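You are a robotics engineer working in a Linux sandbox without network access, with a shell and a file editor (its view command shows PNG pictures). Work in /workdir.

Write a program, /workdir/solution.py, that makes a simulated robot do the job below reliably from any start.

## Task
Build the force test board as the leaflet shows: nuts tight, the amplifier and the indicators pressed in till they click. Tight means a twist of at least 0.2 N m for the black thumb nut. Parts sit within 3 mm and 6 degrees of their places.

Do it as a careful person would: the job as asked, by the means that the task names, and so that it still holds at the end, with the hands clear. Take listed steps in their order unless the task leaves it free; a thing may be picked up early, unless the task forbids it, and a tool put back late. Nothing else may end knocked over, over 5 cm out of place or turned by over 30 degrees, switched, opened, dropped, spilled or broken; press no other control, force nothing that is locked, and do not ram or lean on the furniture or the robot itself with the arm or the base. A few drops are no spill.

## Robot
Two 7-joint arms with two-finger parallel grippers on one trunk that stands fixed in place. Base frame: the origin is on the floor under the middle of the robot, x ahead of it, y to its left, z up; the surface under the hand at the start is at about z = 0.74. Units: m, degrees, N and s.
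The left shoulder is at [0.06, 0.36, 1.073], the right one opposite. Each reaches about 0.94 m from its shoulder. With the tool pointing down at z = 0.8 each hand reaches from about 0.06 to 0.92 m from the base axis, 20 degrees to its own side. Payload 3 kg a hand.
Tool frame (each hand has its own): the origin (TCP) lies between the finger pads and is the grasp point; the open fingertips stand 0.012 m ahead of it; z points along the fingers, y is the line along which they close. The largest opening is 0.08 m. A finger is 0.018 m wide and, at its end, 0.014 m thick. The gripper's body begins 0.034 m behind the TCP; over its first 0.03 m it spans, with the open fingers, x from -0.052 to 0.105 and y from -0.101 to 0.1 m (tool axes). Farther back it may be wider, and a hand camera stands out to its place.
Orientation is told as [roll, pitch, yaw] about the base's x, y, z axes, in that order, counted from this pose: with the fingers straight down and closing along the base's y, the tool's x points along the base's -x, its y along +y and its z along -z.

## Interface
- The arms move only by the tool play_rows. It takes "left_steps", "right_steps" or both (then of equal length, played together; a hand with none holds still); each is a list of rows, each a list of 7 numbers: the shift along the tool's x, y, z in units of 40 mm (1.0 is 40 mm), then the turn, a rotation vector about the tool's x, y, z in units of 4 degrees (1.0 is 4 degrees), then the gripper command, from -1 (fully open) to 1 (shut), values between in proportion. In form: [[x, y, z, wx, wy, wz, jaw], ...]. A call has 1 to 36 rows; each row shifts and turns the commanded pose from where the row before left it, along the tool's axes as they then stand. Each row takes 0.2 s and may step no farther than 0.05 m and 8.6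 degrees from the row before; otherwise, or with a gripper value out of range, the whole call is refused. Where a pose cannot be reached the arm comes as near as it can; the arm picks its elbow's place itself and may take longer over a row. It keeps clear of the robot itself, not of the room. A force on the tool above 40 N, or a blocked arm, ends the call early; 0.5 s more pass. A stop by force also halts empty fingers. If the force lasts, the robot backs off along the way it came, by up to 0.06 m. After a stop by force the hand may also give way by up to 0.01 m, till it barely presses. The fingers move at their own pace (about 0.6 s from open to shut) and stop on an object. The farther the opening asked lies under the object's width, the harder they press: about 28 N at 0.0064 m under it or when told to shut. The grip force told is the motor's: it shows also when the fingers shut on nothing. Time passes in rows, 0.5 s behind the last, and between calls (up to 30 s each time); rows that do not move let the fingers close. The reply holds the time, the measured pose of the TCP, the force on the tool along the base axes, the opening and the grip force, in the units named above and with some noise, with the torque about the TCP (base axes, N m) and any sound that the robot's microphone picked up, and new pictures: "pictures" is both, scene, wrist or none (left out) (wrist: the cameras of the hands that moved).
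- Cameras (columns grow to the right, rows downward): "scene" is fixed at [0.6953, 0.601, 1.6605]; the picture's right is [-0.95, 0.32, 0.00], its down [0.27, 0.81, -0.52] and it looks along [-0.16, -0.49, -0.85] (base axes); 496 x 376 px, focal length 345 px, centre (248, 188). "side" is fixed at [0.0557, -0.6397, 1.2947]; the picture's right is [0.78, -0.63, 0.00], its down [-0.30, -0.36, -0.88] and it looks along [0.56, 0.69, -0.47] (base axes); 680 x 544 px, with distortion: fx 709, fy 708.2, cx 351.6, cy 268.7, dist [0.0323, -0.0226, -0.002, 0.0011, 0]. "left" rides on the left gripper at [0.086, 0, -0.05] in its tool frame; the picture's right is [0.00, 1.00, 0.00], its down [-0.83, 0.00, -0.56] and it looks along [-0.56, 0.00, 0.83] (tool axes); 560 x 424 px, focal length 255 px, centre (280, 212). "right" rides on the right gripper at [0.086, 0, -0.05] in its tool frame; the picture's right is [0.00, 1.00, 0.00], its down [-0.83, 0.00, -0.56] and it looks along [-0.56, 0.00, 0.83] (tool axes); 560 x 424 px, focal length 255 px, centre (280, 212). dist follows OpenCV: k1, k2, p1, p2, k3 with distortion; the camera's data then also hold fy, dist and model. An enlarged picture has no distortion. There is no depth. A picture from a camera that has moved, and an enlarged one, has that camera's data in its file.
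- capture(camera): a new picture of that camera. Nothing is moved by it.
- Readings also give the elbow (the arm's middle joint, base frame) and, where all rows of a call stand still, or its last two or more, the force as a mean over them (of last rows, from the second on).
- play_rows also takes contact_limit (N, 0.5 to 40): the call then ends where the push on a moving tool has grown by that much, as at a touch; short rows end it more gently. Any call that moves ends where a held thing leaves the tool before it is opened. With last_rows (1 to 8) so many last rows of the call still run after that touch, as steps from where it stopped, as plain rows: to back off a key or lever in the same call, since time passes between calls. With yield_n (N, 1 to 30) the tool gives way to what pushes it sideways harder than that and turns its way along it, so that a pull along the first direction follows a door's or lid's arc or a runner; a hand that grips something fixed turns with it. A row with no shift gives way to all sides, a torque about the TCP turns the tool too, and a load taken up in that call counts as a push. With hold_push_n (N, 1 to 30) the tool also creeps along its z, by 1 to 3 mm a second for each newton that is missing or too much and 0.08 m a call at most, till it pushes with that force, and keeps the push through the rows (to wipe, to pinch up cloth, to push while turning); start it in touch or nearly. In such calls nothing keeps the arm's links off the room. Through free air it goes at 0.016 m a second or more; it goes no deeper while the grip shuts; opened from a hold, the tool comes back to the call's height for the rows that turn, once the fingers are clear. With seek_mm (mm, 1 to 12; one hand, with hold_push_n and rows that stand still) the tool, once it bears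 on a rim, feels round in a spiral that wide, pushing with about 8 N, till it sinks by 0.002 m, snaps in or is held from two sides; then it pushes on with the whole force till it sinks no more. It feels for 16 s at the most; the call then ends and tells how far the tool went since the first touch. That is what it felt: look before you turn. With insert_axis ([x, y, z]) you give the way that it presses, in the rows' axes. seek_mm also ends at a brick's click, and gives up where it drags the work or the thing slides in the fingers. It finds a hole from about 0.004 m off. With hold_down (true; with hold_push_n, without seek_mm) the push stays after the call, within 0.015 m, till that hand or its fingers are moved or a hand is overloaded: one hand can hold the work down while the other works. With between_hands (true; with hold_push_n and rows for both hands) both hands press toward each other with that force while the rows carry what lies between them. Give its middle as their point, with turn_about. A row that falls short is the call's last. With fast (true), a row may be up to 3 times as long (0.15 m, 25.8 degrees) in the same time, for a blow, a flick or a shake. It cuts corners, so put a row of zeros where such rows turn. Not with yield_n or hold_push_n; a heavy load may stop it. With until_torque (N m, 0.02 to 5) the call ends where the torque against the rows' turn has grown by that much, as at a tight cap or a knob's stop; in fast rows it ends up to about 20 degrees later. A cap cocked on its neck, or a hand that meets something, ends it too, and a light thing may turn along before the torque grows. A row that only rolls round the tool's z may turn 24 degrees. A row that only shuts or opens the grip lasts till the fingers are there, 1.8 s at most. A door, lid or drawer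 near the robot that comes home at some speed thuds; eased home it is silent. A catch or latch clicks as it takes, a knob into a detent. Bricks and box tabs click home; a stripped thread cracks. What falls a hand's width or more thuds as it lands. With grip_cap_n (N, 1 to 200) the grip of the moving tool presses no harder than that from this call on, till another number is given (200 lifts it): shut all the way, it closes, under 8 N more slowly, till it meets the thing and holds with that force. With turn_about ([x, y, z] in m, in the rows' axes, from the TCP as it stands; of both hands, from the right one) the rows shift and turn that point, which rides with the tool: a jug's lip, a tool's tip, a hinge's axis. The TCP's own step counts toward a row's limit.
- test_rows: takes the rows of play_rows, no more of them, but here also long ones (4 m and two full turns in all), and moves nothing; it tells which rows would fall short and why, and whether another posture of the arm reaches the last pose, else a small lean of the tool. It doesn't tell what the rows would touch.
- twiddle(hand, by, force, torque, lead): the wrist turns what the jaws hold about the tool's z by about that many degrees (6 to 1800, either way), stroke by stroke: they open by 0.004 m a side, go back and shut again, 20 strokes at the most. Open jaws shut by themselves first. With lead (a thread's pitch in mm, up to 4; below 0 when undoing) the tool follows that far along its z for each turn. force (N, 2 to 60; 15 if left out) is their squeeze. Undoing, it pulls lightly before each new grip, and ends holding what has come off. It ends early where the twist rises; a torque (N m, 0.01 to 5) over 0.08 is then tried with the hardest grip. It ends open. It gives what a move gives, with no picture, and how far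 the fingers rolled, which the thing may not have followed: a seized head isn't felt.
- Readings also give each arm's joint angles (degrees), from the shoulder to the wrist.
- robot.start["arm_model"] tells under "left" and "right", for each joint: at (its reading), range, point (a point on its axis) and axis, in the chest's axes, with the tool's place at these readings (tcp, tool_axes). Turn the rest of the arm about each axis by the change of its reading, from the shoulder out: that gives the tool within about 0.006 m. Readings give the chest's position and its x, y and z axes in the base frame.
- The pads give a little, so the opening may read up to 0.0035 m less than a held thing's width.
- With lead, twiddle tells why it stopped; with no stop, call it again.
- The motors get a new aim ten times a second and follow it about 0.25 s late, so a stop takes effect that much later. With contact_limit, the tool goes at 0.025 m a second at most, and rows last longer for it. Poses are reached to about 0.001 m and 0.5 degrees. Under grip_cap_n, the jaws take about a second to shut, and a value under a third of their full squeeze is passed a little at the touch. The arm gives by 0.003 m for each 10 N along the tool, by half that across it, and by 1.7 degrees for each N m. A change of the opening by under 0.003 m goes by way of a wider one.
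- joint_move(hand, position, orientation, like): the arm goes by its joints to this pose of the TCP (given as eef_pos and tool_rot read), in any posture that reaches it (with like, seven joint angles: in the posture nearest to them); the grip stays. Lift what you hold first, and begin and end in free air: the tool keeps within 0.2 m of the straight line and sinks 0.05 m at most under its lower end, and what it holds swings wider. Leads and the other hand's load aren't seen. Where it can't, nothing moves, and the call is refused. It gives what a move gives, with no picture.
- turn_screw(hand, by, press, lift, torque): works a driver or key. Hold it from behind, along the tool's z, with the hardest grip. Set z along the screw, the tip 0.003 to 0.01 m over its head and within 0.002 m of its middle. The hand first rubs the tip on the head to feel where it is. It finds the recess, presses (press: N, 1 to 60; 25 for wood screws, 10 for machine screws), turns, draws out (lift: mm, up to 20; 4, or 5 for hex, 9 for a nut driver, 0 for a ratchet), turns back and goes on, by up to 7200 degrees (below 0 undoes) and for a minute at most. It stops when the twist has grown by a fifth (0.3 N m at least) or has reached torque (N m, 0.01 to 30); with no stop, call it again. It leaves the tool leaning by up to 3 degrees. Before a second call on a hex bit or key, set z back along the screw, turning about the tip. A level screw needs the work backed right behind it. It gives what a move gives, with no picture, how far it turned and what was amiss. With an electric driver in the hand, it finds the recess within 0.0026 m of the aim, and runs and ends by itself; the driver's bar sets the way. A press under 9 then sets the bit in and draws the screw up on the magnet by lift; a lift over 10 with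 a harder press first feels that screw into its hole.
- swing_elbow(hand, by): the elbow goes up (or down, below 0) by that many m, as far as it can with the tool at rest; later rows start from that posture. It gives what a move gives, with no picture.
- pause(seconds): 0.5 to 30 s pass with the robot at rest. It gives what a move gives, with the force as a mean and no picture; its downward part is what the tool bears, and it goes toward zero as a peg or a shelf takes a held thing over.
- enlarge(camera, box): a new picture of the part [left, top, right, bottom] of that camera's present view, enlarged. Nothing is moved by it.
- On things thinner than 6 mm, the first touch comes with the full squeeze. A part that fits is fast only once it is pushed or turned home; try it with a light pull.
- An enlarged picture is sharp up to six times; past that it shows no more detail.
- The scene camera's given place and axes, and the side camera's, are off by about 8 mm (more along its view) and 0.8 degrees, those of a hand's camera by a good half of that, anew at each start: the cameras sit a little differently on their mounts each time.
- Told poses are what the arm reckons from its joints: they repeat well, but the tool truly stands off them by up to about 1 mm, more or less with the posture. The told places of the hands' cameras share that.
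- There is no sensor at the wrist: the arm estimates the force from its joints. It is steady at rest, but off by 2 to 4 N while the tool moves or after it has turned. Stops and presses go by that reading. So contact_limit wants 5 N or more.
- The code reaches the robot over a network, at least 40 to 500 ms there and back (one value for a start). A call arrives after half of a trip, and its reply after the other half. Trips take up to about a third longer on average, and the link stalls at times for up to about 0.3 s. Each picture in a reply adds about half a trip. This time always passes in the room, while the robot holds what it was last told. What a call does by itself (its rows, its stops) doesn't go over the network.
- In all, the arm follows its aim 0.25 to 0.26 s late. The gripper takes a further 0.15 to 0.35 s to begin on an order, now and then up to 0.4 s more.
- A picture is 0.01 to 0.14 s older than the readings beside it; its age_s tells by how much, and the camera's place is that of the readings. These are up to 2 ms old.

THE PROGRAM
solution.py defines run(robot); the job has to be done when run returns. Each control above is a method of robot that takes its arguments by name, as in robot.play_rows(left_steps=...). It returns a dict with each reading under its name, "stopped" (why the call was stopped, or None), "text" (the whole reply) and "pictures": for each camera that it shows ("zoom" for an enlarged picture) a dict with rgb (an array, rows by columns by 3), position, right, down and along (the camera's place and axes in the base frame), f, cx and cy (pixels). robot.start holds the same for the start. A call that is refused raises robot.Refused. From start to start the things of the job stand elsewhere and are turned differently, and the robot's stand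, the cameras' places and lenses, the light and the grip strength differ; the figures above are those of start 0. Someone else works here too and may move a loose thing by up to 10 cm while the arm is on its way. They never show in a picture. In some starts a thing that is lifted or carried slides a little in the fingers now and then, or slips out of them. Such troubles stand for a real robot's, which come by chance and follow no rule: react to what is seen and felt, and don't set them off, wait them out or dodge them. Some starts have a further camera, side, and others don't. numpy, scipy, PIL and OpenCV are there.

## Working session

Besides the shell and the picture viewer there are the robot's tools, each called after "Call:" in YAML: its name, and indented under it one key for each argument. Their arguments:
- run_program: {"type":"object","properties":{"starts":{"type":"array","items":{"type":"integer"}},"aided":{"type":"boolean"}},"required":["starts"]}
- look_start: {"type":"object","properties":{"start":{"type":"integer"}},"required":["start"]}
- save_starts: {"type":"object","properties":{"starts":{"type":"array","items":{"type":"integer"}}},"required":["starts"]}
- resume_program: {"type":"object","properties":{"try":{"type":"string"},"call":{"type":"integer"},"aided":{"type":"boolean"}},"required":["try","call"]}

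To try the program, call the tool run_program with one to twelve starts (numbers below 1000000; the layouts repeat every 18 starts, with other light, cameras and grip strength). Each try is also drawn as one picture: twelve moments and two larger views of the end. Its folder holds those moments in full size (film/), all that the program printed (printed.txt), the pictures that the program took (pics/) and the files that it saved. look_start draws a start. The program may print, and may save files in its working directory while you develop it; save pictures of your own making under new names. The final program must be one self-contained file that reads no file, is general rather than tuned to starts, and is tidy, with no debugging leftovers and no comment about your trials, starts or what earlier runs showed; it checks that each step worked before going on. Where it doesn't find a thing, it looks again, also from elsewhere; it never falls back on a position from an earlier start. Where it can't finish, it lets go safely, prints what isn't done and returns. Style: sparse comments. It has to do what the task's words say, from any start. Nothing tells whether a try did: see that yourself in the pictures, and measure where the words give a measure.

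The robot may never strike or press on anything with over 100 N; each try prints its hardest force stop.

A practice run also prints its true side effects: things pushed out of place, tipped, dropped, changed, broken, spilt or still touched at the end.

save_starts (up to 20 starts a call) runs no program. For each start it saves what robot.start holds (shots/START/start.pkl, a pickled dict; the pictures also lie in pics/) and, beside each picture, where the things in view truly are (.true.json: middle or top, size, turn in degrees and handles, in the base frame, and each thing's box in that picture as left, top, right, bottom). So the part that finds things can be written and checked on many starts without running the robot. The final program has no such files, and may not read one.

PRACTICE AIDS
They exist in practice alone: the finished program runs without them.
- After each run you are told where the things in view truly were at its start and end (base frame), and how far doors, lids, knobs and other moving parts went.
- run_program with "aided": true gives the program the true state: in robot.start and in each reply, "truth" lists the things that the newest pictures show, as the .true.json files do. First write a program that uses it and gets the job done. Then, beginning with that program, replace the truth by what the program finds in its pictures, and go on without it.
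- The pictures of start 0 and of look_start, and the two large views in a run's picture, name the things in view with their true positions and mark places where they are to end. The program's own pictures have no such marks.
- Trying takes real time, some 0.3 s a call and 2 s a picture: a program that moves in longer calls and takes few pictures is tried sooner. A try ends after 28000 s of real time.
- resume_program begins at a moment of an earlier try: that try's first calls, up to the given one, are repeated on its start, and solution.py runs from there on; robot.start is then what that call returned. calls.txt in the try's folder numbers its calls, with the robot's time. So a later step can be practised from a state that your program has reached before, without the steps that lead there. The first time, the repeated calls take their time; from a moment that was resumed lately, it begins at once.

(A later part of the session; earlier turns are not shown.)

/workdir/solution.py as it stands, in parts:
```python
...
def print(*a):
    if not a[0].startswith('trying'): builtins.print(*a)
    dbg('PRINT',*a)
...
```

```bash
cd /workdir && cat src/b_shapes.py src/f_plan.py
```

```text
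# ---------------------------------------------------------------- shapes (given in mm)

def rim(radius, z, face, centre=(0, 0), hole=False, count=None):
    """A round edge of a flat face that looks up (1) or down (-1); with face 0, a line round a barrel."""
    out = spokes(count or int(12 + radius))
    flat = 0 * out + face * UP if face else out
    return out * radius + vec(*centre, z), np.cross(UP, out), flat, flat if hole else out


def barrel(radius, heights, centre=(0, 0), count=20):
    points = np.concatenate([spokes(count) * radius + vec(*centre, z) for z in heights])
    before, after = (np.tile(spokes(count, shift), (len(heights), 1)) for shift in (-0.5, 0.5))
    return points, 0 * points, before, after


def dome(radius, z, height, count=20):
    def ball(lift, shift):
        return np.concatenate([spokes(count, shift) * np.cos(a) + UP * np.sin(a)
                               for a in np.radians(np.arange(5) * 18 + 9 + lift)])
    size = vec(radius, radius, height)
    points = np.tile(ball(0, 0) * size + z * UP, (2, 1))
    return (points, 0 * points, unit(np.concatenate([ball(0, -0.5), ball(-9, 0)]) / size),
            unit(np.concatenate([ball(0, 0.5), ball(9, 0)]) / size))


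def block(half, z=0.0, spacing=5.0, top_only=False):
    rows = []
    for k, a, b in itertools.product(range(3), (-1, 1), (-1, 1)):
        along, u, v = np.roll(np.eye(3), -k, 0)
        if top_only and (a * u + b * v)[2] <= 0:
            continue
        count = max(1, int(2 * half[k] / spacing))
        for t in (np.arange(count) + 0.5) * 2 / count - 1:
            rows.append(((t * along + a * u + b * v) * half + z * UP, along, a * u, b * v))
    return tuple(np.array(column) for column in zip(*rows))


def strokes(face, *lines, count=6):
    """Straight edges that show from the side that face points to."""
    a, b = np.repeat(np.array(lines, float), count, 0).transpose(1, 0, 2)
    t = np.resize((np.arange(count) + 0.5) / count, len(a))[:, None]
    face = np.tile(face, (len(a), 1))
    return a + t * (b - a), unit(b - a), face, face


def washer(radius, half, bore):
    return (rim(radius, half, 1), rim(radius, -half, -1), barrel(radius, (-half / 2, half / 2)),
            rim(bore, half, 1, hole=True), rim(bore, -half, -1, hole=True))


class Shape:
    """Short pieces of a thing's edges, each between two faces; plates hide what lies behind them."""

    def __init__(self, *groups, plates=()):
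        points, self.along, self.before, self.after = (np.concatenate(column) for column in zip(*groups))
        self.points = points * MM
        self.smooth = ~self.along.any(1)
        self.bulge = unit(self.before + self.after) * self.smooth[:, None]
        self.plates = [(z * MM, vec(x, y) * MM, power) for z, x, y, power in plates]

    def visible(self, eyes):
        a, b = (eyes @ n.T > (n * self.points).sum(1) for n in (self.before, self.after))
        which, piece = np.nonzero(np.where(self.smooth, a != b, a | b))
        for z, half, power in self.plates:
            point = self.points[piece]
            sight = eyes[which] - point
            t = (z - point[:, 2]) / (sight[:, 2] + 1e-12)
            hit = (point[:, :2] + t[:, None] * sight[:, :2]) / half
            free = (t < 1e-4) | ((hit ** power).sum(1) > 1)
            which, piece = which[free], piece[free]
        return which, piece


STUDS = [(0, -95), (0, 95)]
LAMP_HOLES = [(-12, 0), (-12, 54), (12, 27), (12, -27), (-12, -54)]
PINS = [(0, -15), (0, 15)]

OPEN_PADS_SHAPE = Shape(*(strokes(unit(CAMERA.p), [(9, 41 * s, 9.9), (9, 51 * s, 9.9)],
                                  [(-8.4, 41 * s, -5.2), (-8.4, 47 * s, -5.2)], [(9, 42 * s, -5.2), (9, 48 * s, -5.2)],
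                                  [(9, 49.3 * s, -4), (9, 49.3 * s, 9)], [(-7.5, 48 * s, -5.2), (8, 48 * s, -5.2)])
                          for s in (-1, 1)))
PANEL_SHAPE = Shape(block((27.4, 119.9, 4), spacing=10),
                    *(rim(4.6, 4, 1, c, hole=True) for c in STUDS),
                    *(rim(4.05, 4, 1, c, hole=True) for c in LAMP_HOLES))
BASE_SHAPE = Shape(block((39.6, 124.7, 1), -1, spacing=10, top_only=True),
                   block((12, 26, 4), 4, spacing=4, top_only=True),
                   *(rim(3.6, 8, 1, c, hole=True, count=10) for c in PINS),
                   *(barrel(3.8, range(38, 60, 3), c) for c in STUDS))
DAMPER_SHAPE = Shape(*washer(18.9, 4.5, 4.5))
CELL_SHAPE = Shape(*washer(17, 7.5, 4.5), rim(17, 3.9, 0), rim(17, -3.9, 0))
SPACER_SHAPE = Shape(*washer(11.9, 4.1, 4.5))
NUT_SHAPE = Shape(rim(13.7, 6.65, 1), rim(13.7, -2.6, -1), barrel(13.7, (-0.5, 4.5)), rim(4.4, 6.65, 1, hole=True),
                  rim(9, -6.8, -1), barrel(9, [-5]), rim(4.4, -6.8, -1, hole=True), plates=[(-2.6, 13.7, 13.7, 2)])
LAMP_SHAPE = Shape(dome(6.9, 6.4, 5), barrel(6.9, (-2.5, -0.5, 1.5, 3.5, 5.4)), rim(6.9, -3.5, -1),
                   barrel(3.6, (-9, -7, -5)), rim(2.4, -11, -1, count=10), plates=[(-3.5, 6.9, 6.9, 2)])
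AMPLIFIER_SHAPE = Shape(block((14.4, 25.2, 8.75), 3.75, spacing=4), *(barrel(2.8, (-10.5, -8.5, -6.5), c) for c in PINS),
                        *(rim(2.2, -12.5, -1, c, count=8) for c in PINS), plates=[(-5, 14.4, 25.2, 20)])
LEAFLET_SHAPE = Shape(strokes(-EX, [(0, -210, 4.5), (0, 210, 4.5)], *([(0, y, 4.5), (0, y, 120)] for y in (-210, 210)),
                              *([(0, -185, z), (0, -12, z)] for z in (19, 29.5, 69, 79)),
                              *([(0, y, 19), (0, y, 79)] for y in (-188, -8.5)), count=12),
                      *([a @ turn(EY, 90) for a in rim(9, 0, 1, (49.5, y))] for y in (-170.5, -31)))


# ---------------------------------------------------------------- planning

FINGER_GAP = 9 * MM
Grasps = namedtuple("Grasps", "poses widths costs")
Move = namedtuple("Move", "arm hold width source targets rough")


@lru_cache
def grasps(kind):
    """The tool's poses in the part's frame at which the pads get a fair hold, on its band or from end to end."""
    low, high = kind.band
    line = np.linspace(low - high, high - low, 40)[:, None] / 2 * UP
    slants = [37, 41, 45, 49, 53, 127, 131, 135, 139, 143]
    pitches = {wrap(sign * pitch) for pitch in (0, 10, 20, 30, 60, 75, 90, 105, 120, 150, 165, 180, *slants)
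               for sign in (-1, 1) if pitch <= 90 or not kind.flips and kind is not PANEL}
    rows = []
    for (yaw, width), pitch in itertools.product(kind.widths.items(), sorted(pitches)):
        R = tool_axes(yaw, pitch)
        for x, z in itertools.product(range(-8, 9, 2) if abs(pitch) in slants else (-4, 0, 4), np.arange(3, 17, 1.5)):
            local = line @ R + vec(x, 0, z)
            bite = (high - low) * np.mean((np.abs(local[:, 0]) < 8) & (np.abs(local[:, 2] - 3.2) < 8))
            if bite > 3:
                cost = 0.4 * (min(high - low, 10) - min(bite, 10)) + 0.1 * abs(x) + 0.02 * abs(z - 6) + width / 50
                rows.append((Pose(((low + high) / 2 * UP - R @ vec(x, 0, z)) * MM, R), width * MM, cost))
    if kind.round:
        reach = 8.5 if kind.shape is LAMP_SHAPE else kind.widths[0] / 2 + 5
        for x, z, roll in itertools.product((-4, 0, 4), np.arange(reach, 3, -1.5), (-90, 90)):
            R = turn(EX, roll)
            rows.append((Pose(-R @ vec(x, 0, z) * MM, R), np.ptp(kind.shape.points[:, 2]), 1.5 + 0.1 * abs(x) + 0.1 * z))
    poses, widths, costs = zip(*rows)
    return Grasps(Pose.stack(poses), np.array(widths), np.array(costs))


def rough_grasps(part):
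    """Holds across any outline of the part as it lies; it may turn as the fingers shut."""
    rows = []
    for yaw, pitch, roll in itertools.product(range(0, 360, 10), range(-54, 55, 6), (-20, 0, 20)):
        R = part.pose.R.T @ tool_axes(yaw, pitch) @ turn(EX, roll)
        across = part.kind.shape.points @ R[:, 1]
        width = 3 * MM * np.ceil(np.ptp(across) / (3 * MM) - 0.3)
        for x, z in itertools.product((-5, 0, 5), (5, 10)) if width < 0.07 else ():
            centre = R @ vec(-x * MM, (across.max() + across.min()) / 2, -z * MM)
            rows.append((Pose(centre, R), width, 0.15 * (abs(x) + z) + 0.08 * width / MM))
    poses, widths, costs = zip(*rows)
    return Grasps(Pose.stack(poses), np.array(widths), np.array(costs))


def alike(kind, poses):
    """All the poses in which such a part looks as in these."""
    both = Pose.stack(poses).take(np.s_[:, None]) @ kind.likenesses
    return Pose(both.p.reshape(-1, 3), both.R.reshape(-1, 3, 3))


def awkwardness(arms, terrain, poses, options):
    """For each arm, each of the part's poses and each grasp, what speaks against having the hand there."""
    tools = poses.take(np.s_[:, None]) @ options.poses
    costs = np.full((len(arms), *tools.p.shape[:2]), np.inf)
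    for width in set(options.widths):
        chosen = (options.widths == width) & (tools.axis[..., 2] < -0.5) & (np.abs(tools.R[..., 2, 1]) < 0.55)
        strains = np.array([arm.strain(tools.take(chosen)) for arm in arms])
        reached = np.isfinite(strains).any(0)
        chosen[chosen] = reached
        costs[:, chosen] = strains[:, reached] + terrain.crowding(tools.take(chosen), finger_points(width, width + FINGER_GAP))
    return costs + 2.5 * (1 + tools.axis[..., 2]) + 0.5 * tools.R[..., 2, 1] ** 2


def free_spots(terrain, tray):
    """Free ground on the table and on the tray, as near the robot's middle as may be."""
    spots = []
    for x, level, ys in ((-160, TABLE_LEVEL, range(-330, 331, 30)), (-50, TRAY_LEVEL, (*range(-350, -170, 15), *range(180, 360, 15)))):
        free = [spot for spot in tray.map([vec(x, y, level) * MM for y in ys]) if terrain.above(spot, 35) > -MM]
        spots += sorted(free, key=lambda spot: abs(spot[1]))[:1]
    return spots


def resting_places(kind, terrain, tray):
    """Poses in which a part can be laid down on the way, upright or on its side."""
    return [terrain.rest(kind.shape, Pose(spot, turn(UP, yaw) @ turn(EY, tilt)))
            for spot, tilt, yaw in itertools.product(free_spots(terrain, tray), (0, 90), range(0, 360, 30))
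            if (not kind.flips and kind is not PANEL if tilt else yaw == 0 or not kind.round)]


def plan_shift(arms, terrain, tray, part):
    """A way to take the part to free ground anyhow, or None."""
    options = rough_grasps(part)
    targets = [terrain.rest(part.kind.shape, Pose(spot, turn(UP, yaw) @ part.pose.R))
               for spot in free_spots(terrain, tray)[:1] for yaw in (0, 90, 180, 270)]
    for _ in range(3 if targets else 0):
        total = awkwardness(arms, terrain, Pose.stack([part.pose]), options)[:, 0] + options.costs
        for a, g in zip(*np.unravel_index(np.argsort(total, None)[:200], total.shape)):
            hold = options.poses.take(g)
            if np.isfinite(total[a, g] + arms[a].strain(Pose.stack(targets) @ hold).min()):
                return Move(arms[a], hold, options.widths[g], part.pose, targets, True)
        terrain = terrain.shaved()
    return None


def has_room(arms, terrain, kind, goals):
    return np.isfinite(awkwardness(arms, terrain, alike(kind, goals), grasps(kind))).any()


def plan_move(arms, terrain, tray, part, goals):
    """The best way to bring the part to one of the goals, or else to a resting place on the way; None if there is none."""
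    kind, options = part.kind, grasps(part.kind)
    sources = alike(kind, [part.pose])
    picks = awkwardness(arms, terrain, sources, options)
    picks += np.array([0.5 * arm.parked + 0.15 * arm.travel_time(sources.take(np.s_[:, None]) @ options.poses) for arm in arms])
    start = picks.min(1) + options.costs
    finish = awkwardness(arms, terrain, alike(kind, goals), options).min(1)
    total, targets = start + finish, goals
    if total.min() > 12 and np.isfinite(start.min() + finish.min()):
        places = resting_places(kind, terrain, tray)
        drops = [[place, terrain.rest(kind.shape, place @ at(0, 0, 0, turn(EY, 10)))][:1 + (place.axis[2] < 0.5)] for place in places]
        ups = [awkwardness(arms, terrain, alike(kind, [place]), options).min(1) + options.costs + 4 for place in places]
        downs = [awkwardness(arms, terrain, alike(kind, poses), options).min(1) for poses in drops]
        onward = [(up + finish).min() for up in ups]
        onward = [min(direct, *((up + down).min() + rest for down, rest in zip(downs, onward))) for up, direct in zip(ups, onward)]
        for poses, down, rest in zip(drops, downs, onward):
            if (start + down).min() + rest < total.min():
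                total, targets = start + down + rest, poses
    if not np.isfinite(total.min()):
        return None
    a, g = np.unravel_index(total.argmin(), total.shape)
    return Move(arms[a], options.poses.take(g), options.widths[g], sources.take(picks[a, :, g].argmin()), targets, False)


def plan_release(move, terrain, kind, targets, most):
    """The best pose for the held part on a target, the lift (if possible, up to most) that the hand needs there, and which target."""
    parts = Pose.stack(targets) if move.rough else alike(kind, targets)
    tools, fingers = parts @ move.hold, finger_points(move.width, move.width + FINGER_GAP)
    costs, lifts = np.full(len(tools.p), np.inf), np.zeros(len(tools.p))
    for lift in np.arange(most + 6 * MM, -1e-6, -MM):
        crowding = terrain.crowding(tools.shifted(lift * UP), fingers) + 2 * lift / most + 1.5 * max(lift - most, 0) / MM
        lifts[crowding < costs + 0.3] = lift
        costs = np.minimum(costs, crowding)
    costs += move.arm.strain(tools, limit=1.2) + 0.3 * move.arm.travel_time(tools) + 2.5 * (1 + tools.axis[:, 2])
    best = np.argmin(costs)
    if not np.isfinite(costs[best]):
        raise Trouble(f"no room to let go of the {kind.name} as it is held")
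    return parts.take(best), lifts[best], best * len(targets) // len(costs)


def plan_way(arm, terrain, goal, points, hub):
    """Corners of the shortest free way to the goal for the tool with these points; it may swerve toward the hub."""
    def corners(pose, z):
        raised = pose.at_height(max(z, pose.p[2]))
        return [[raised], [raised, raised.shifted(0.08 * unit((hub - pose.p) * vec(1, 1, 0)))]]

    low = min(arm.aim.p[2], goal.p[2])
    ways = [(z + 0.05 * len(out + back), out + back[::-1]) for z in np.arange(low, max(low, 1.1) + 0.01, 0.02)
            for out in corners(arm.aim, z) for back in corners(goal, z)]
    free = []
    for _, way in sorted(ways, key=lambda entry: entry[0]):
        poses = Pose.stack([pose for a, b in zip(way, way[1:]) for pose in arm.between(a, b, 0.015, 6)])
        close, wide = terrain.gaps(poses, np.vstack([points, BODY_POINTS]), 7, 18)
        ends = np.minimum(norm((poses.p - arm.aim.p)[:, :2]), norm((poses.p - goal.p)[:, :2])) < 0.04
        if (close > 10 * MM).all() and ((wide > 15 * MM) | ends).all():
            if np.isfinite(arm.strain(poses)).all():
                return way + [goal]
            free.append(way)
    if not free:
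        raise Trouble("no free way for the hand")
    return free[0] + [goal]


def viewpoints(arm, terrain, points, distance, count, turned=False):
    """Tool poses that show the points from several sides; turned ones also differ in how the hand is turned."""
    centre = points.mean(0)
    axes = np.array([tool_axes(yaw, pitch) for yaw in range(0, 360, 15) for pitch in range(-20, 41, 10)])
    spots = np.array(list(itertools.product(np.linspace(-0.7, 0.7, 7), (-0.5, -0.2, 0.08), [1])))
    rays = (unit(spots) @ CAMERA.R.T @ axes.swapaxes(1, 2)).reshape(-1, 3)
    R, off_axis = np.repeat(axes, len(spots), 0), np.tile(norm(np.abs(spots[:, :2]) - (0.3, 0.15)), len(axes))
    for away in (distance, 1.25 * distance, 1.5 * distance):
        tools = Pose(centre - away * rays - R @ CAMERA.p, R)
        local = (tools @ CAMERA).inverse().map(points)
        pixels = PICTURE_SIZE / 2 + arm.focal * local[..., :2] / local[..., 2:]
        sight = centre - np.linspace(0.035, away, 20)[:, None] * rays[:, None]
        cost = arm.strain(tools) + 2 * off_axis ** 2 + ((angle(rays, -UP) - 33) / 18) ** 2
        good = np.flatnonzero(np.isfinite(cost) & ((pixels > 15) & (pixels < (545, 282))).all((1, 2))
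                              & (terrain.above(sight, 7).min(1) > 0) & (tools.p[:, 2] < 1.08))
        good = good[terrain.airy(tools.take(good), OPEN_FINGERS)]
        if len(good) and angle(rays[good], rays[good].mean(0)).max() > 20:
            break
    if not len(good):
        raise Trouble("no place to look from")
    tools, rays, cost = tools.take(good), rays[good], cost[good]
    chosen = [np.argmin(cost + 0.4 * arm.travel_time(tools))]
    while len(chosen) < count:
        apart = np.min([angle(rays, rays[k]) for k in chosen], 0)
        twist = np.min([angle_apart(tools.R, tools.R[k]) + angle(tools.axis, tools.axis[k]) for k in chosen], 0)
        chosen.append(np.argmin(cost + 0.3 * np.maximum(40 - apart, 0) + (-0.05 if turned else 0.06) * np.minimum(twist, 110)))
    return [tools.take(k) for k in chosen]
```

```bash
cd /workdir && grep -l "pop" runs/*/log.txt runs/*/printed.txt runs/*/calls.txt 2>/dev/null; grep -h "heard" runs/*/log.txt | sed 's/.*heard: //' | sed 's/ |.*//' | sort | uniq -c; grep -n -B6 -A4 "pop" runs/021_start80/calls.txt | cut -c1-300 | head -40; grep -n "pop" runs/*/log.txt | cut -c1-260
```

```text
runs/016_start65/log.txt
runs/021_start80/log.txt
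      2 pop
    151 snap
      3 snap', "stopped in row 1 (right hand): the force on the tool changed by as much as was asked; the commanded pose now lies on the row's line, as far along as the tool got"]
      4 snap']
      1 thud
runs/016_start65/log.txt:203: 951.6    > l [577.2 52.2 860.7] F [1.6, -0.6, 0.1] w13.1 heard: pop
runs/021_start80/log.txt:160: 831.4    > r [577.4 51.1 817.2] F [-0.9, 0.0, 0.5] w22.6 heard: pop | stopped in row 1 (right hand): the force on the tool passed its limit at 40 N (the readings are from after the stop); the commanded pose is now the measured one
```

```bash
cd /workdir && cat dev/wrap.py; cat dev/show.py; awk '$2>820 && $2<836' runs/021_start80/calls.txt | head -30; head -5 runs/021_start80/calls.txt
```

```text
# ================= DEBUG WRAPPER (development only)
import builtins, pickle, time, traceback, os, resource
_F=open('log.txt','w'); _N=[0]; _T=[0.0]; _D=[0]
def _f(x):
    if isinstance(x,Pose): 
        return '(%s t%.0f h%.0f y%.0f)'%(_f(x.p),angle(x.axis,UP),heading(x.axis),heading(x.R[:,0]))
    if isinstance(x,np.ndarray): return '['+' '.join('%.1f'%v for v in x.ravel()*1e3)+']'
    if isinstance(x,Part): return '%s %s s%.2f'%(x.kind.name,_f(x.pose),x.score)
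    if isinstance(x,Kind): return x.name
    if isinstance(x,Arm): return x.side
    if isinstance(x,(float,np.floating)): return '%.4g'%x
    return str(x)
def dbg(*a): builtins.print('%6.1f'%_T[0],' '*_D[0]+' '.join(_f(x) for x in a),file=_F,flush=True)
def print(*a):
    if not a[0].startswith('trying'): builtins.print(*a)
    dbg('PRINT',*a)
def _rel(J,q): return Pose(q.p-J.tray.p,q.R)
_CAP=1800
class _Stop(Exception): pass
_read=Arm.read
def _read2(self,reply):
    _read(self,reply); _T[0]=reply['time']
    if _T[0]>_CAP: raise _Stop()
    x=[l for l in reply.get('text','').split('\n') if l and not l.startswith(('left_','right_','chest','time','left j','right j','stops so far'))] if _T[0]>0 else []
    if x: dbg('   >',self.side[0],_f(self.pose.p),'F',reply[self.side+'_ft_force'],'w%.1f'%(self.width*1e3),' | '.join(l.replace('the force on the tool changed by as much as was asked; the commanded pose now lies on the row\'s line, as far along as the tool got','TOUCH')[:200] for l in x))
Arm.read=_read2
_VIEWS=[]
def _pic(name):
    orig=getattr(Arm,name)
    def f(self,*a,**k):
        v=orig(self,*a,**k); _N[0]+=1; v.n=_N[0]; _VIEWS.append(dict(n=v.n,side=self.side,tcp=v.tool.p,mount=self.mount,cast=self.cast,t=_T[0],width=self.width)); return v
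    setattr(Arm,name,f)
_pic('look'); _pic('zoom')
_FITS=[]; _fit=fit
def fit(shape,views,poses,*a,**k):
    r=_fit(shape,views,poses,*a,**k); _FITS.append((r[0],[getattr(v,'n',0) for v in views],poses[0])); return r
_REC=[]
def _save(J):
    pickle.dump(dict(views=_VIEWS,rec=_REC),open('D.pkl','wb'))
def _keep(tag,kind,i,**k):
    r,ns,first=_FITS[i]; _REC.append(dict(tag=tag,kind=getattr(kind,'name',kind),views=ns,pose=tuple(r.pose),score=r.score,first=tuple(first),t=_T[0],**k))
    return 'pic%s s%.2f d%s %.1fdeg'%(ns,r.score,_f(r.pose.p-first.p),angle_apart(r.pose.R,first.R))
def _wrap(name,before=None,after=None,obj=None):
    obj=obj or Job; orig=getattr(obj,name)
    def f(self,*a,**k):
        if before: before(self,*a,**k)
        n=len(_FITS); r=err=None
        try: r=orig(self,*a,**k); return r
        except Exception as e: err=e; raise
        finally:
            try:
                if after: after(self,n,r,err,*a,**k)
            except Exception: dbg('WRAPERR',traceback.format_exc()[-300:])
    setattr(obj,name,f)
_wrap('true_camera',after=lambda J,n,r,e,arm,p:dbg('cal',arm,arm.mount[:3],np.round(np.degrees(arm.mount[3:]),2).tolist(),np.round(arm.cast,2).tolist(),r,e))
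def _after_survey(J,n,r,e):
    if e: return
    dbg('tray',J.tray,'leaflet',_rel(J,J.leaflet),'cpu',time.process_time())
    pickle.dump(dict(tray=tuple(J.tray),leaflet=tuple(J.leaflet),room=(J.room.corner,np.uint16(J.room.height*1e4)[::1]),loose=[(p.kind.name,tuple(p.pose),p.score) for p in J.loose]),open('W.pkl','wb'))
_wrap('survey',after=_after_survey)
_wrap('take_stock',after=lambda J,n,r,e,v:dbg('stock',[x.n for x in v],'; '.join('%s %d,%d t%.0f %.2f'%(p.kind.name.split()[-1][:3]+p.kind.name[0],*((p.pose.p-J.tray.p)[:2]*1e3),angle(p.pose.axis,UP),p.score) for p in J.loose)))
_rec=recognise; _LAST=[]
def recognise(kind,views,*a):
    r=_rec(kind,views,*a); _LAST.append((r,[v.n for v in views])); return r
def _after_inspect(J,n,r,e,p):
    dbg('INSPECT',p._replace(pose=_rel(J,p.pose)),'->',*[q._replace(pose=_rel(J,q.pose)) for q,_ in _LAST],_LAST and _LAST[0][1],e or '')
    for q,ns in _LAST: _REC.append(dict(tag='inspect',kind=q.kind.name,views=ns,pose=tuple(q.pose),score=q.score,first=tuple(p.pose),t=_T[0]))
_wrap('inspect',before=lambda J,p:_LAST.clear(),after=_after_inspect)
def _before_pick(J,m,kind,T):
    tool=m.source@m.hold; dbg(' plan',m.arm,'w%.0f'%(m.width*1e3),'pitch%.0f'%np.degrees(np.arctan2(m.hold.R[2,0],-m.hold.R[2,2])),'at',m.hold.inverse().p,'tilt%.0f yaw%.0f'%(angle(tool.axis,-UP),lean_and_yaw(tool.R)[1]),'ROUGH'*m.rough,'to',m.targets and _rel(J,m.targets[0]),'strain %.1f crowd %.1f'%(m.arm.strain(tool),T.crowding(Pose.stack([tool]),finger_points(m.width,m.width+FINGER_GAP))[0]))
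_wrap('pick',before=_before_pick,after=lambda J,n,r,e,m,kind,T:dbg(' pick',_keep('pre',kind,n) if len(_FITS)>n else '','w%.1f g%.0f'%(m.arm.width*1e3,m.arm.reply[m.arm.side+'_finger_force']),e or ''))
_held=held_pose
def held_pose(kind,view,e):
    n=len(_FITS); r=_held(kind,view,e)
    _REC.append(dict(tag='hand',kind=kind.name,views=[view.n],pose=tuple(r or e),score=_FITS[n][0].score,first=tuple(e),t=_T[0]))
    dbg(' hand pic%d'%view.n,*['s%.2f'%f[0].score for f in _FITS[n:]],r and 'moved %s %.1fdeg'%(_f((r.p-e.p)@view.tool.R),angle_apart(r.R,e.R))); return r
_wrap('sight_board',after=lambda J,n,r,e,*a:dbg(' board',_keep('board','BASE' if J.free_seats(PANEL) else 'panel',n),_rel(J,J.board).p,'%.2f'%heading(J.board.R[:,0])))
def _after_line(J,n,r,e,m,*a):
    if r: dbg(' lined',r[1].p,'tilt%.0f yaw%.0f'%(angle(r[1].axis,-UP),lean_and_yaw(r[1].R)[1]),'lift %.1f'%(r[2]*1e3),'i',r[3])
    else: dbg(' lined',e)
_wrap('line_up',after=_after_line)
_wrap('let_go',before=lambda J,arm:dbg(' let go',arm.pose.p,'w%.1f'%(arm.width*1e3),'click',arm.clicked))
_wrap('gauge',after=lambda J,n,r,e,arm,kind,k:dbg(' gauge',kind,k,_keep('gauge',kind,-1),'h',r and '%.1f'%(r*1e3)))
_wrap('press',before=lambda J,*a:dbg(' press'))
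_wrap('screw',after=lambda J,n,r,e,arm,*a:dbg(' screwed',r,e or '',arm,arm.reply[arm.side+'_joint angles']))
_wrap('unwind',obj=Arm,after=lambda A,n,r,e:dbg(' UNWIND',A,e or '',A.reply[A.side+'_joint angles']))
_wrap('go',after=lambda J,n,r,e,arm,goal,*a,**k:e and dbg(' go FAILED',arm,e,goal,'at',arm.pose,'strain',float(arm.strain(goal)),[round(float(x),2) for x in arm.posture(goal) if np.ndim(x)==0],arm.reply[arm.side+'_joint angles']))
_wrap('advance',after=lambda J,n,r,e,kinds:(_save(J),_FITS.clear()))
_wrap('make_fast',after=lambda J,n,r,e,kind,k:dbg('DONE' if not e else 'NOT FAST',kind,k,e or ''))
_run=run
def run(robot):
    try: _run(robot)
    except _Stop: builtins.print('TIME CAP')
    except Exception: dbg('CRASH',traceback.format_exc()); builtins.print(traceback.format_exc()[-600:])
    _save(None); dbg('END cpu',time.process_time(),'MB',resource.getrusage(resource.RUSAGE_SELF).ru_maxrss//1024)
"""show.py RUN tag[:kind] ... | picN ...  -> tmp/m.png with the recorded fits drawn"""
import sys; sys.path.insert(0,'/workdir/dev')
from data import *
S=lib(); from S import *
SH={k.name:k.shape for k in (*SMALL_KINDS,PANEL)}; SH['BASE']=BASE_SHAPE
KD={k.name:k for k in (*SMALL_KINDS,PANEL)}
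class Run:
    def __init__(s,name):
        s.dir=glob.glob(f'/workdir/runs/{name}' if '_' in str(name) else f'/workdir/runs/*_start{name}'); s.dir=sorted(s.dir)[-1]
        D=pickle.load(open(s.dir+'/D.pkl','rb')); s.views={v['n']:v for v in D['views']}; s.rec=D['rec']
        s.files=[f for f in sorted(glob.glob(s.dir+'/pics/*.png'),key=lambda f:int(os.path.basename(f).split('_')[0])) if '/000_' not in f]; s.start=int(s.dir.split('start')[1])
    def view(s,n,cast=np.ones(3)):
        v=s.views[n]; V=View(loadpic(s.files[n-1]),v['tcp'],v['mount'],v.get('cast',cast)); V.n=n; return V
if __name__=='__main__':
    ims=[]
    for a in sys.argv[1:]:
        if a[0]=='r': R=Run(a[1:]); continue
        if a[0]=='c': cols=int(a[1:]); continue
        raw=a[-1]=='!'; a=a.rstrip('!')
        for n in ([int(a)] if a.isdigit() else [r['views'][0] for r in R.rec if r['tag']==a.split(':')[0] and a.split(':')[-1] in r['kind']+r['tag']]):
            v=R.view(n); im=np.uint8(255*(v.rgb[:,:,::-1]/255.)**0.8).copy(); txt='%d/%d'%(R.start,n)
            if not raw:
                rs=[r for r in R.rec if n in r['views']]
                for grp in (('inspect',),('pre',),('hand','hand2'),('board',),('gauge',)):
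                    g=[r for r in rs if r['tag'] in grp]
                    if g: r=max(g,key=lambda r:r['score']); draw(S,v,SH[r['kind']],Pose(*r['pose']),im); txt+=' %s %.2f'%(r['tag'][:2],r['score'])
            im=cv2.resize(im,(496,376),interpolation=cv2.INTER_AREA); cv2.putText(im,txt,(4,16),0,.55,(0,255,255),2); ims.append(im)
    cols=globals().get('cols',3)
    while len(ims)%cols and len(ims)>cols: ims.append(ims[0]*0)
    cv2.imwrite('/workdir/tmp/m.png',np.vstack([np.hstack(ims[i:i+cols]) for i in range(0,len(ims),cols)]))
372 820.6 s play_rows
373 823.9 s play_rows
374 824.2 s enlarge
375 825.9 s play_rows
376 827.7 s play_rows
377 830.1 s play_rows
378 831.4 s play_rows
379 833.2 s play_rows
380 834.6 s play_rows
381 834.9 s enlarge
1 3.1 s play_rows
2 5.1 s play_rows
3 5.4 s enlarge
4 8.7 s play_rows
5 9.0 s enlarge
```

```bash
cd /workdir && sed -n 190,212p runs/016_start65/log.txt | cut -c1-260; python3 dev/show.py r021_start80 99 99! 100 100! 104! 105!
```

```text
 905.7  gauge red indicator 3 pic[126] s0.44 d[-0.3 0.4 3.0] 0.0deg h 3.0
 905.7  press
 911.5  board pic[127] s0.73 d[-0.1 -1.7 -0.0] 0.0deg [0.2 -5.4 -0.7] -0.86
 911.5  gauge red indicator 3 pic[127] s0.39 d[-0.5 0.4 4.4] 0.1deg h None
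 914.2  board pic[128] s0.79 d[0.0 1.7 0.0] 0.0deg [0.2 -3.7 -0.7] -0.88
 914.2  gauge red indicator 3 pic[128] s0.05 d[-0.1 0.0 5.4] 0.0deg h None
 916.9  board pic[129] s0.73 d[-0.0 -1.7 0.0] 0.0deg [0.2 -5.4 -0.7] -0.85
 916.9  gauge red indicator 3 pic[129] s0.08 d[-0.1 -0.1 9.1] 0.0deg h None
 916.9 NOT FAST red indicator 3 the red indicator isn't home
 916.9 PRINT trying again: the red indicator isn't home
 929.1 stock [130, 131, 132] indr -67,-168 t0 0.80; damr -28,21 t108 0.61; indr -12,-53 t25 0.54; damr -86,-302 t47 0.52; nutt -71,336 t90 0.52; damr -87,-335 t90 0.51; damr -87,-237 t47 0.50; damr 93,97 t64 0.46; damr -68,360 t90 0.45; damr -80,94 t86 0.44; n
 941.7 INSPECT red indicator ([-12.0 -54.0 47.9] t25 h177 y-3) s0.54 -> red indicator ([-12.5 -54.0 46.6] t0 h-152 y6) s0.63 [133, 134] 
 941.7  plan left w14 pitch0 at [-0.0 -0.0 13.2] tilt0 yaw51  to None strain 0.1 crowd 0.0
 951.6    > l [577.2 52.2 860.7] F [1.6, -0.6, 0.1] w13.1 heard: pop
 951.6  pick pic[135] s0.72 d[-0.1 0.5 -0.0] 0.0deg w13.1 g24 
 956.2  hand pic136 s0.66 moved [0.0 -0.0 -0.3] 0.3deg
 956.2  board pic[136] s0.32 d[-0.3 -2.4 0.1] 0.1deg [0.2 -5.4 -0.7] -0.85
 956.2  lined [577.1 46.1 821.1] tilt0 yaw-91 lift 0.5 i 3
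 960.8    > l [577.5 46.2 827.8] F [0.7, 2.1, 2.0] w13.1 stopped in row 5 (left hand): TOUCH
 969.4    > l [576.9 51.1 820.3] F [-1.3, 0.7, -0.9] w13.1 the left tool went since the first touch: [-0.0008, 0.005, -0.0072] | heard: snap | stopped in row 4 (left hand): it sank and bears again, or is held from two sides; the commanded pose is now the measu
 969.4  let go [576.9 51.1 820.3] w13.1 click True
 973.3  board pic[137] s0.61 d[-0.2 1.7 0.1] 0.0deg [-0.0 -3.7 -0.6] -0.87
 973.3  gauge red indicator 3 pic[137] s0.62 d[-0.1 0.3 -2.9] 0.2deg h -2.9
```

View /workdir/tmp/m.png

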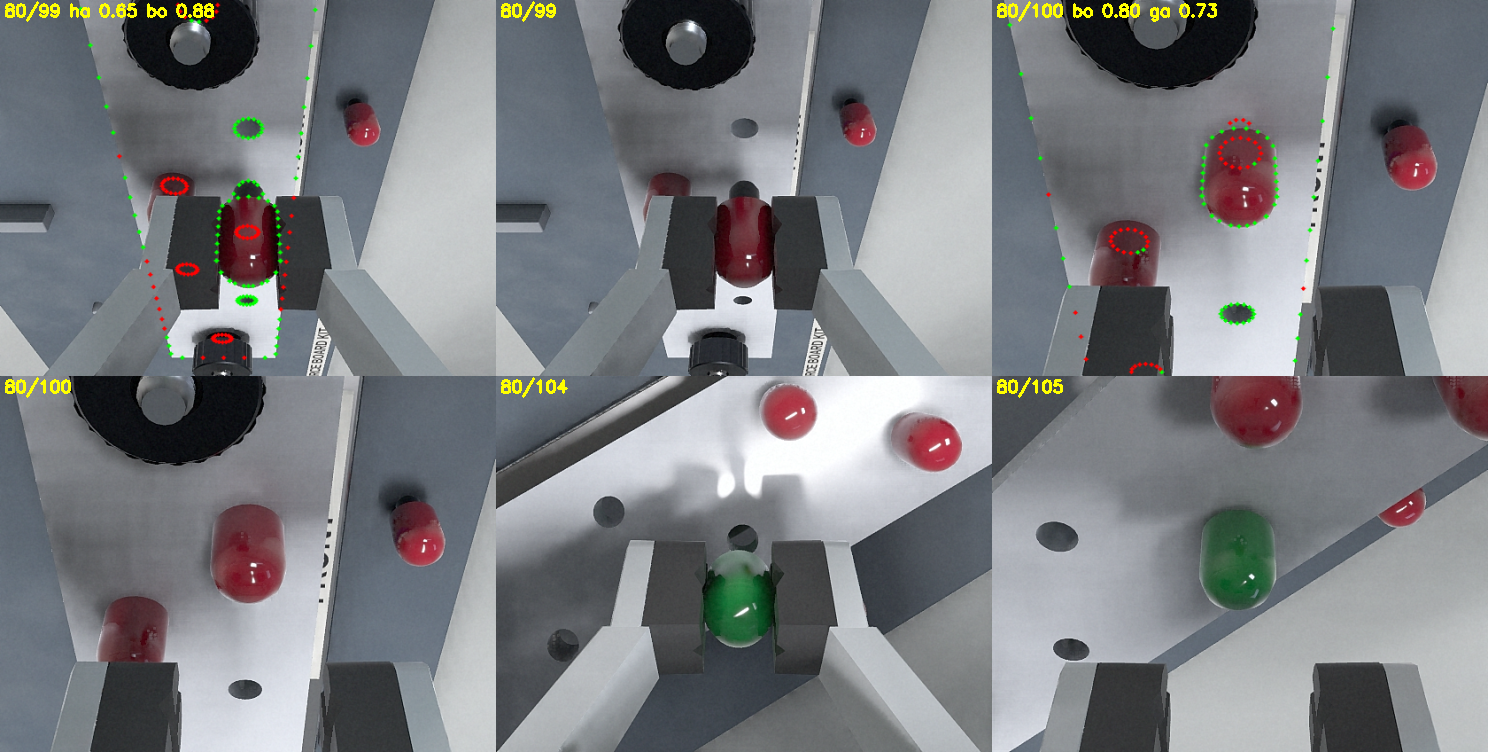

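```bash
cd /workdir && ls dev && cat mk.sh && cat dev/ex10*.py | head -70; grep -n -B3 -A2 "passed its limit" runs/016_start*/log.txt | cut -c1-260; echo; grep -h -A1 "let go .* w1[23]\..* click" runs/021_start*/log.txt | grep "let go" | awk '{print $6, $9}' | tr -d ']' | sort -n | awk '$1>800' | tr '\n' ';'
```

```text
data.py
ex1.py
ex10.py
ex2.py
ex3.py
ex4.py
ex5.py
ex6.py
ex7.py
ex8.py
ex9.py
exlib.py
log.py
only2.py
pic.py
show.py
sub.py
t_black.py
t_board.py
t_cal.py
t_cast.py
t_col.py
t_dim.py
t_false.py
t_fing.py
t_hand.py
t_leaf.py
t_nap.py
t_ortho.py
t_part.py
t_plan.py
t_stock.py
t_sur.py
wrap.py
#!/bin/bash
# usage: mk.sh [extra dev file]  -> solution.py with the debug wrapper
cd /workdir; cat src/[a-z]_*.py dev/wrap.py "$@" > solution.py; python3 -m py_compile solution.py && python3 -m pyflakes solution.py 2>/dev/null | head
import numpy as np
def run(robot):
    F=open('log.txt','w')
    def P(*a): print(*a,file=F,flush=True)
    st=robot.start; side='right'; last=[st]
    def read(rep):
        return 'z%.1f yaw%.1f F%s Tz%.2f w%.1f g%.0f j7 %.1f t%.1f %s %s'%(rep[side+'_eef_pos'][2]*1e3,rep[side+'_tool_rot'][2],rep[side+'_ft_force'],rep[side+'_ft_torque'][2],rep[side+'_width']*1e3,rep[side+'_finger_force'],rep[side+'_joint angles'][6],rep['time'],(rep['stopped'] or '')[:110],[l for l in rep['text'].split('\n') if 'heard' in l or 'rolled' in l] or '')
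    def nut():
        t=robot.capture(camera=side)['truth']; t=t['things'] if isinstance(t,dict) else t
        return [o.get('yaw') for o in t if 'nut' in o['name'] and o['centre'][2]>.8]
    def play(rows,**k):
        r=robot.play_rows(right_steps=[[float(x) for x in r] for r in rows],**k); last[0]=r; return r
    OPEN=1-0.0364/0.04
    def roll(deg,jaw,step=24,dz=0):
        n=int(np.ceil(abs(deg)/step)); return [[0,0,dz/40/n,0,0,deg/4/n,jaw]]*n
    def J(j): return [[0]*6+[j]]
    def home(j7=-110,z=None):
        d=j7-last[0][side+'_joint angles'][6]
        dz=0 if z is None else last[0][side+'_eef_pos'][2]*1e3-z
        play(J(OPEN)+roll(d+1e-3,OPEN,dz=dz)+J(OPEN)*2)
    def undo():
        a=nut()[0]; home(40,819.5); log=[]
        for i in range(14):
            play(J(1)+roll(-72,1)+J(OPEN)+roll(72,OPEN)+J(OPEN),grip_cap_n=200); log+=nut()
            if (log[-1]-a+90)%360-90>32: break
        P('undo',a,log); home(z=819.5)
    def own(n,z=819.5,**k):
        home(z=z); out=[]
        for i in range(n):
            r=play(J(1)*(2 if k.get('grip_cap_n',99)<30 else 1)+roll(190,1)+J(OPEN)+roll(-190,OPEN)+J(OPEN)*2,**k); out+=nut()
            if r['stopped']: out.append('STOP'); home(z=z)
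        P('own',z,k,out,read(r))
    strong=play(J(1)*2)[side+'_finger_force']>30
    undo()
    own(2,grip_cap_n=3); own(2,grip_cap_n=7); own(2,grip_cap_n=14)
    if strong: own(4,grip_cap_n=21); own(4,grip_cap_n=200)
    else: own(8,grip_cap_n=200)
    undo()
    if strong:
        own(1,grip_cap_n=3); r=play(J(OPEN),grip_cap_n=200); P('open',[robot.pause(seconds=.5)[side+'_ft_torque'][2] for _ in range(3)])
        r=play(J(1)*2); P('ramp',read(r),nut())
        for i in range(20):
            r=play(roll(2.5,1)); P(' ',r[side+'_tool_rot'][2],r[side+'_ft_torque'][2],nut())
        play(J(OPEN)); P('free',[play(roll(2.5,OPEN))[side+'_ft_torque'][2] for _ in range(8)])
    else:
        own(6,z=821)
runs/016_start65/log.txt-122- 704.8  screwed True  right [36.4, 56.9, 16.4, 62.8, -15.5, 62.5, -142.0]
runs/016_start65/log.txt-123- 706.0  board pic[100] s0.86 d[0.3 0.1 0.1] 0.0deg [0.6 -1.4 -0.5] -0.72
runs/016_start65/log.txt-124- 706.0  gauge thumb nut 1 pic[100] s0.68 d[-0.3 0.2 0.1] 0.1deg h 0.1
runs/016_start65/log.txt:125: 725.1    > r [590.5 199.9 819.2] F [-1.3, 0.0, -0.8] w26.4 stopped in row 9 (right hand): the force on the tool passed its limit at 40 N (the readings are from after the stop); the commanded pose is now the measured one
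runs/016_start65/log.txt-126- 728.5  screwed False  right [51.7, 55.6, -8.4, 63.7, 8.1, 60.9, -9.1]
runs/016_start65/log.txt-127- 732.3  board pic[101] s0.81 d[0.1 1.1 -0.0] 0.1deg [0.8 -0.3 -0.5] -0.79
--
runs/016_start71/log.txt-121- 689.6  screwed True  right [41.1, 56.0, 0.5, 62.5, -0.6, 61.7, -153.4]
runs/016_start71/log.txt-122- 691.0  board pic[89] s0.92 d[-0.1 -0.2 0.0] 0.0deg [-1.3 0.0 -0.3] -0.32
runs/016_start71/log.txt-123- 691.0  gauge thumb nut 1 pic[89] s0.60 d[0.5 -0.6 -0.2] 0.2deg h -0.2
runs/016_start71/log.txt:124: 707.0    > r [638.9 150.6 817.2] F [1.1, 1.3, -2.2] w36.8 stopped in row 13 (right hand): the force on the tool passed its limit at 40 N (the readings are from after the stop); the commanded pose is now the measured one
runs/016_start71/log.txt-125- 709.9  screwed False  right [56.6, 58.5, -25.4, 62.6, 24.2, 63.6, -1.2]
runs/016_start71/log.txt-126- 714.2  board pic[90] s0.88 d[-0.0 0.2 -0.1] 0.0deg [-1.3 0.2 -0.4] -0.31

816.9 False;816.9 False;817.0 False;817.0 False;817.0 False;817.0 False;817.1 False;817.1 False;817.1 False;817.1 False;817.2 False;817.2 False;817.2 False;817.2 True;817.3 False;817.3 False;817.4 False;817.4 False;817.5 False;817.5 False;817.6 False;817.6 True;817.6 True;818.1 False;818.2 False;818.3 True;818.4 False;818.4 False;818.5 False;818.6 False;818.6 False;818.6 False;818.9 False;818.9 False;818.9 True;819.2 False;819.2 True;819.3 False;819.6 False;819.6 False;819.6 False;819.7 False;819.7 False;819.9 False;819.9 False;820.0 False;820.0 False;820.0 False;820.0 False;820.0 False;820.1 False;820.1 False;820.1 False;820.2 False;820.2 False;820.3 False;820.6 False;821.0 False;821.3 False;821.6 True;
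```

```bash
cd /workdir
cat > dev/ex11.py <<'EOF'
import numpy as np
MODE='pull'
def run(robot):
    F=open('log.txt','w')
    def P(*a): print(*a,file=F,flush=True)
    side='right'
    def read(rep):
        return '%s F%s w%.1f g%.0f t%.1f %s %s'%(np.round(np.array(rep[side+'_eef_pos'])*1e3,1),rep[side+'_ft_force'],rep[side+'_width']*1e3,rep[side+'_finger_force'],rep['time'],(rep['stopped'] or '')[:60],[l for l in rep['text'].split('\n') if 'heard' in l] or '')
    def lamps():
        t=robot.capture(camera=side)['truth']; t=t['things'] if isinstance(t,dict) else t
        return [(o['name'],o['centre']) for o in t if 'indic' in o['name'] and o['centre'][2]>.8]
    def play(tag,rows,**k):
        r=robot.play_rows(right_steps=[[float(x) for x in r] for r in rows],**k); P(tag,read(r)); return r
    OPEN=1-0.022/0.04
    def Z(mm,jaw,n=1): return [[0,0,mm/40/n,0,0,0,jaw]]*n
    P(read(robot.start)); P(lamps())
    if MODE=='press':
        play('up',Z(-22,OPEN,2)); play('shut',Z(0,1,2)); P(lamps())
        play('down',Z(10,1,4),contact_limit=7)
        for f in (12,20,28): play('push%d'%f,Z(0,1,4),hold_push_n=f); P(lamps())
        r=play('up',Z(-8,1,2)); play('open',Z(0,OPEN,2))
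        play('down',Z(r[side+'_eef_pos'][2]*1e3-820,OPEN,4))
    else:
        play('up',Z(-2.5,OPEN,2))
    play('grip',Z(0,1,3)); P(lamps())
    for i in range(6): play('pull',Z(-1,1)+Z(0,1,2))
    P(lamps())
    for i in range(6): play('back',Z(1,1)+Z(0,1,2))
    P(lamps())
    play('open',Z(0,OPEN,2)); play('up',Z(-30,OPEN,2)); P(lamps())
EOF
cp dev/ex11.py solution.py
```

```text
(no output)
```

Call:
resume_program:
  try: "021_start80"
  call: 378
  aided: true

```text
start 80: the program ran to its end; ended at 858 s after 21 calls; force stops 1, the hardest at 40 N; side effects: none; picture: runs/022_start80/film.png
truly, at the start (base frame, m): rubber damper middle [0.759, 0.333, 0.755], turned 34.0 degrees; load cell middle [0.668, 0.503, 0.755], turned -115.0 degrees; brass spacer middle [0.644, 0.434, 0.754], turned 41.0 degrees; rubber damper middle [0.668, 0.147, 0.755], turned 1.0 degrees; load cell middle [0.643, 0.385, 0.758], turned 177.0 degrees; brass spacer middle [0.556, 0.267, 0.754], turned -12.0 degrees; white lamp panel middle [0.715, 0.105, 0.766], turned -90.0 degrees; black thumb nut middle [0.779, -0.296, 0.747], turned -162.0 degrees; black thumb nut middle [0.626, -0.135, 0.757], turned -179.0 degrees; green amplifier middle [0.512, -0.068, 0.762], turned 60.0 degrees; red indicator middle [0.637, -0.087, 0.761], turned -89.0 degrees; red indicator middle [0.689, -0.336, 0.747], turned -152.0 degrees; green indicator middle [0.633, -0.332, 0.751], turned 13.0 degrees; red indicator middle [0.529, 0.094, 0.761], turned 168.0 degrees; red indicator middle [0.538, -0.279, 0.761], turned -92.0 degrees; force board base middle [0.59, 0.105, 0.786], turned -90.0 degrees
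truly, at the end (base frame, m): rubber damper middle [0.59, 0.011, 0.767], turned 61.0 degrees; load cell middle [0.591, 0.2, 0.78], turned -99.0 degrees; brass spacer middle [0.591, 0.201, 0.792], turned 14.0 degrees; rubber damper middle [0.592, 0.201, 0.767], turned 4.0 degrees; load cell middle [0.589, 0.011, 0.78], turned 149.0 degrees; brass spacer middle [0.589, 0.011, 0.792], turned -171.0 degrees; white lamp panel middle [0.59, 0.105, 0.801], turned -91.0 degrees; black thumb nut middle [0.591, 0.201, 0.812], turned 164.0 degrees; black thumb nut middle [0.589, 0.011, 0.812], turned -172.0 degrees; green amplifier middle [0.59, 0.106, 0.776], turned 90.0 degrees; red indicator middle [0.578, 0.051, 0.809], turned -105.0 degrees; red indicator middle [0.602, 0.078, 0.809], turned 123.0 degrees; red indicator middle [0.529, 0.094, 0.761], turned 168.0 degrees; red indicator middle [0.538, -0.279, 0.761], turned -92.0 degrees; force board base middle [0.59, 0.106, 0.786], turned -90.0 degrees; force board kit board middle [0.635, 0.105, 0.751], turned -90.0 degrees
```

```bash
cd /workdir && cat runs/022_start80/log.txt | cut -c1-240
```

```text
[577.2  51.4 817.3] F[-0.9, 0.0, 0.5] w22.6 g0 t831.4 stopped in row 1 (right hand): the force on the tool passed  ['heard: pop']
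[('red indicator', [0.578, 0.052, 0.809]), ('red indicator', [0.602, 0.078, 0.809])]
up [577.4  51.3 819.9] F[0.5, 0.3, -2.2] w22.6 g0 t833.0  
grip [577.5  51.  819.7] F[1.4, 0.6, -1.5] w12.6 g35 t834.6  ['heard: snap']
[('red indicator', [0.578, 0.051, 0.809]), ('red indicator', [0.602, 0.078, 0.809])]
pull [577.5  50.9 819.7] F[1.4, 1.3, -4.1] w12.6 g35 t837.2  
pull [577.4  50.9 821.1] F[0.0, -1.5, 1.1] w12.6 g34 t839.4  ['heard: pop']
pull [577.6  50.6 822.3] F[0.8, -0.6, -0.7] w12.6 g35 t840.8  
pull [577.4  50.8 823.3] F[1.8, -1.0, 0.2] w12.6 g35 t842.1  
pull [577.5  50.9 824.6] F[1.1, -0.7, -0.4] w12.6 g35 t843.5  
pull [577.5  50.8 825.6] F[1.3, -1.5, 0.3] w12.6 g36 t844.9  
[('red indicator', [0.578, 0.051, 0.814]), ('red indicator', [0.602, 0.078, 0.809])]
back [577.6  50.8 824.3] F[1.0, -1.6, -1.8] w12.6 g35 t846.8  
back [577.6  50.9 823.6] F[0.2, -2.1, -3.0] w12.6 g35 t848.2  
back [577.4  50.6 822.6] F[0.4, -2.4, 0.5] w12.6 g34 t849.6  
back [577.3  50.9 821.6] F[1.1, -0.1, -0.7] w12.6 g35 t850.9  
back [577.4  50.9 820.9] F[0.4, 0.0, -0.7] w12.6 g35 t852.3  
back [577.5  50.9 820. ] F[-0.4, -0.2, 2.7] w12.6 g35 t853.7  ['heard: snap']
[('red indicator', [0.578, 0.051, 0.809]), ('red indicator', [0.602, 0.078, 0.809])]
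open [577.3  50.8 819.8] F[-0.5, -0.6, 0.3] w21.5 g0 t855.8  
up [577.5  51.  849. ] F[-0.6, -0.2, -1.8] w21.5 g0 t857.0  
[('red indicator', [0.578, 0.051, 0.809]), ('red indicator', [0.602, 0.078, 0.809])]
```

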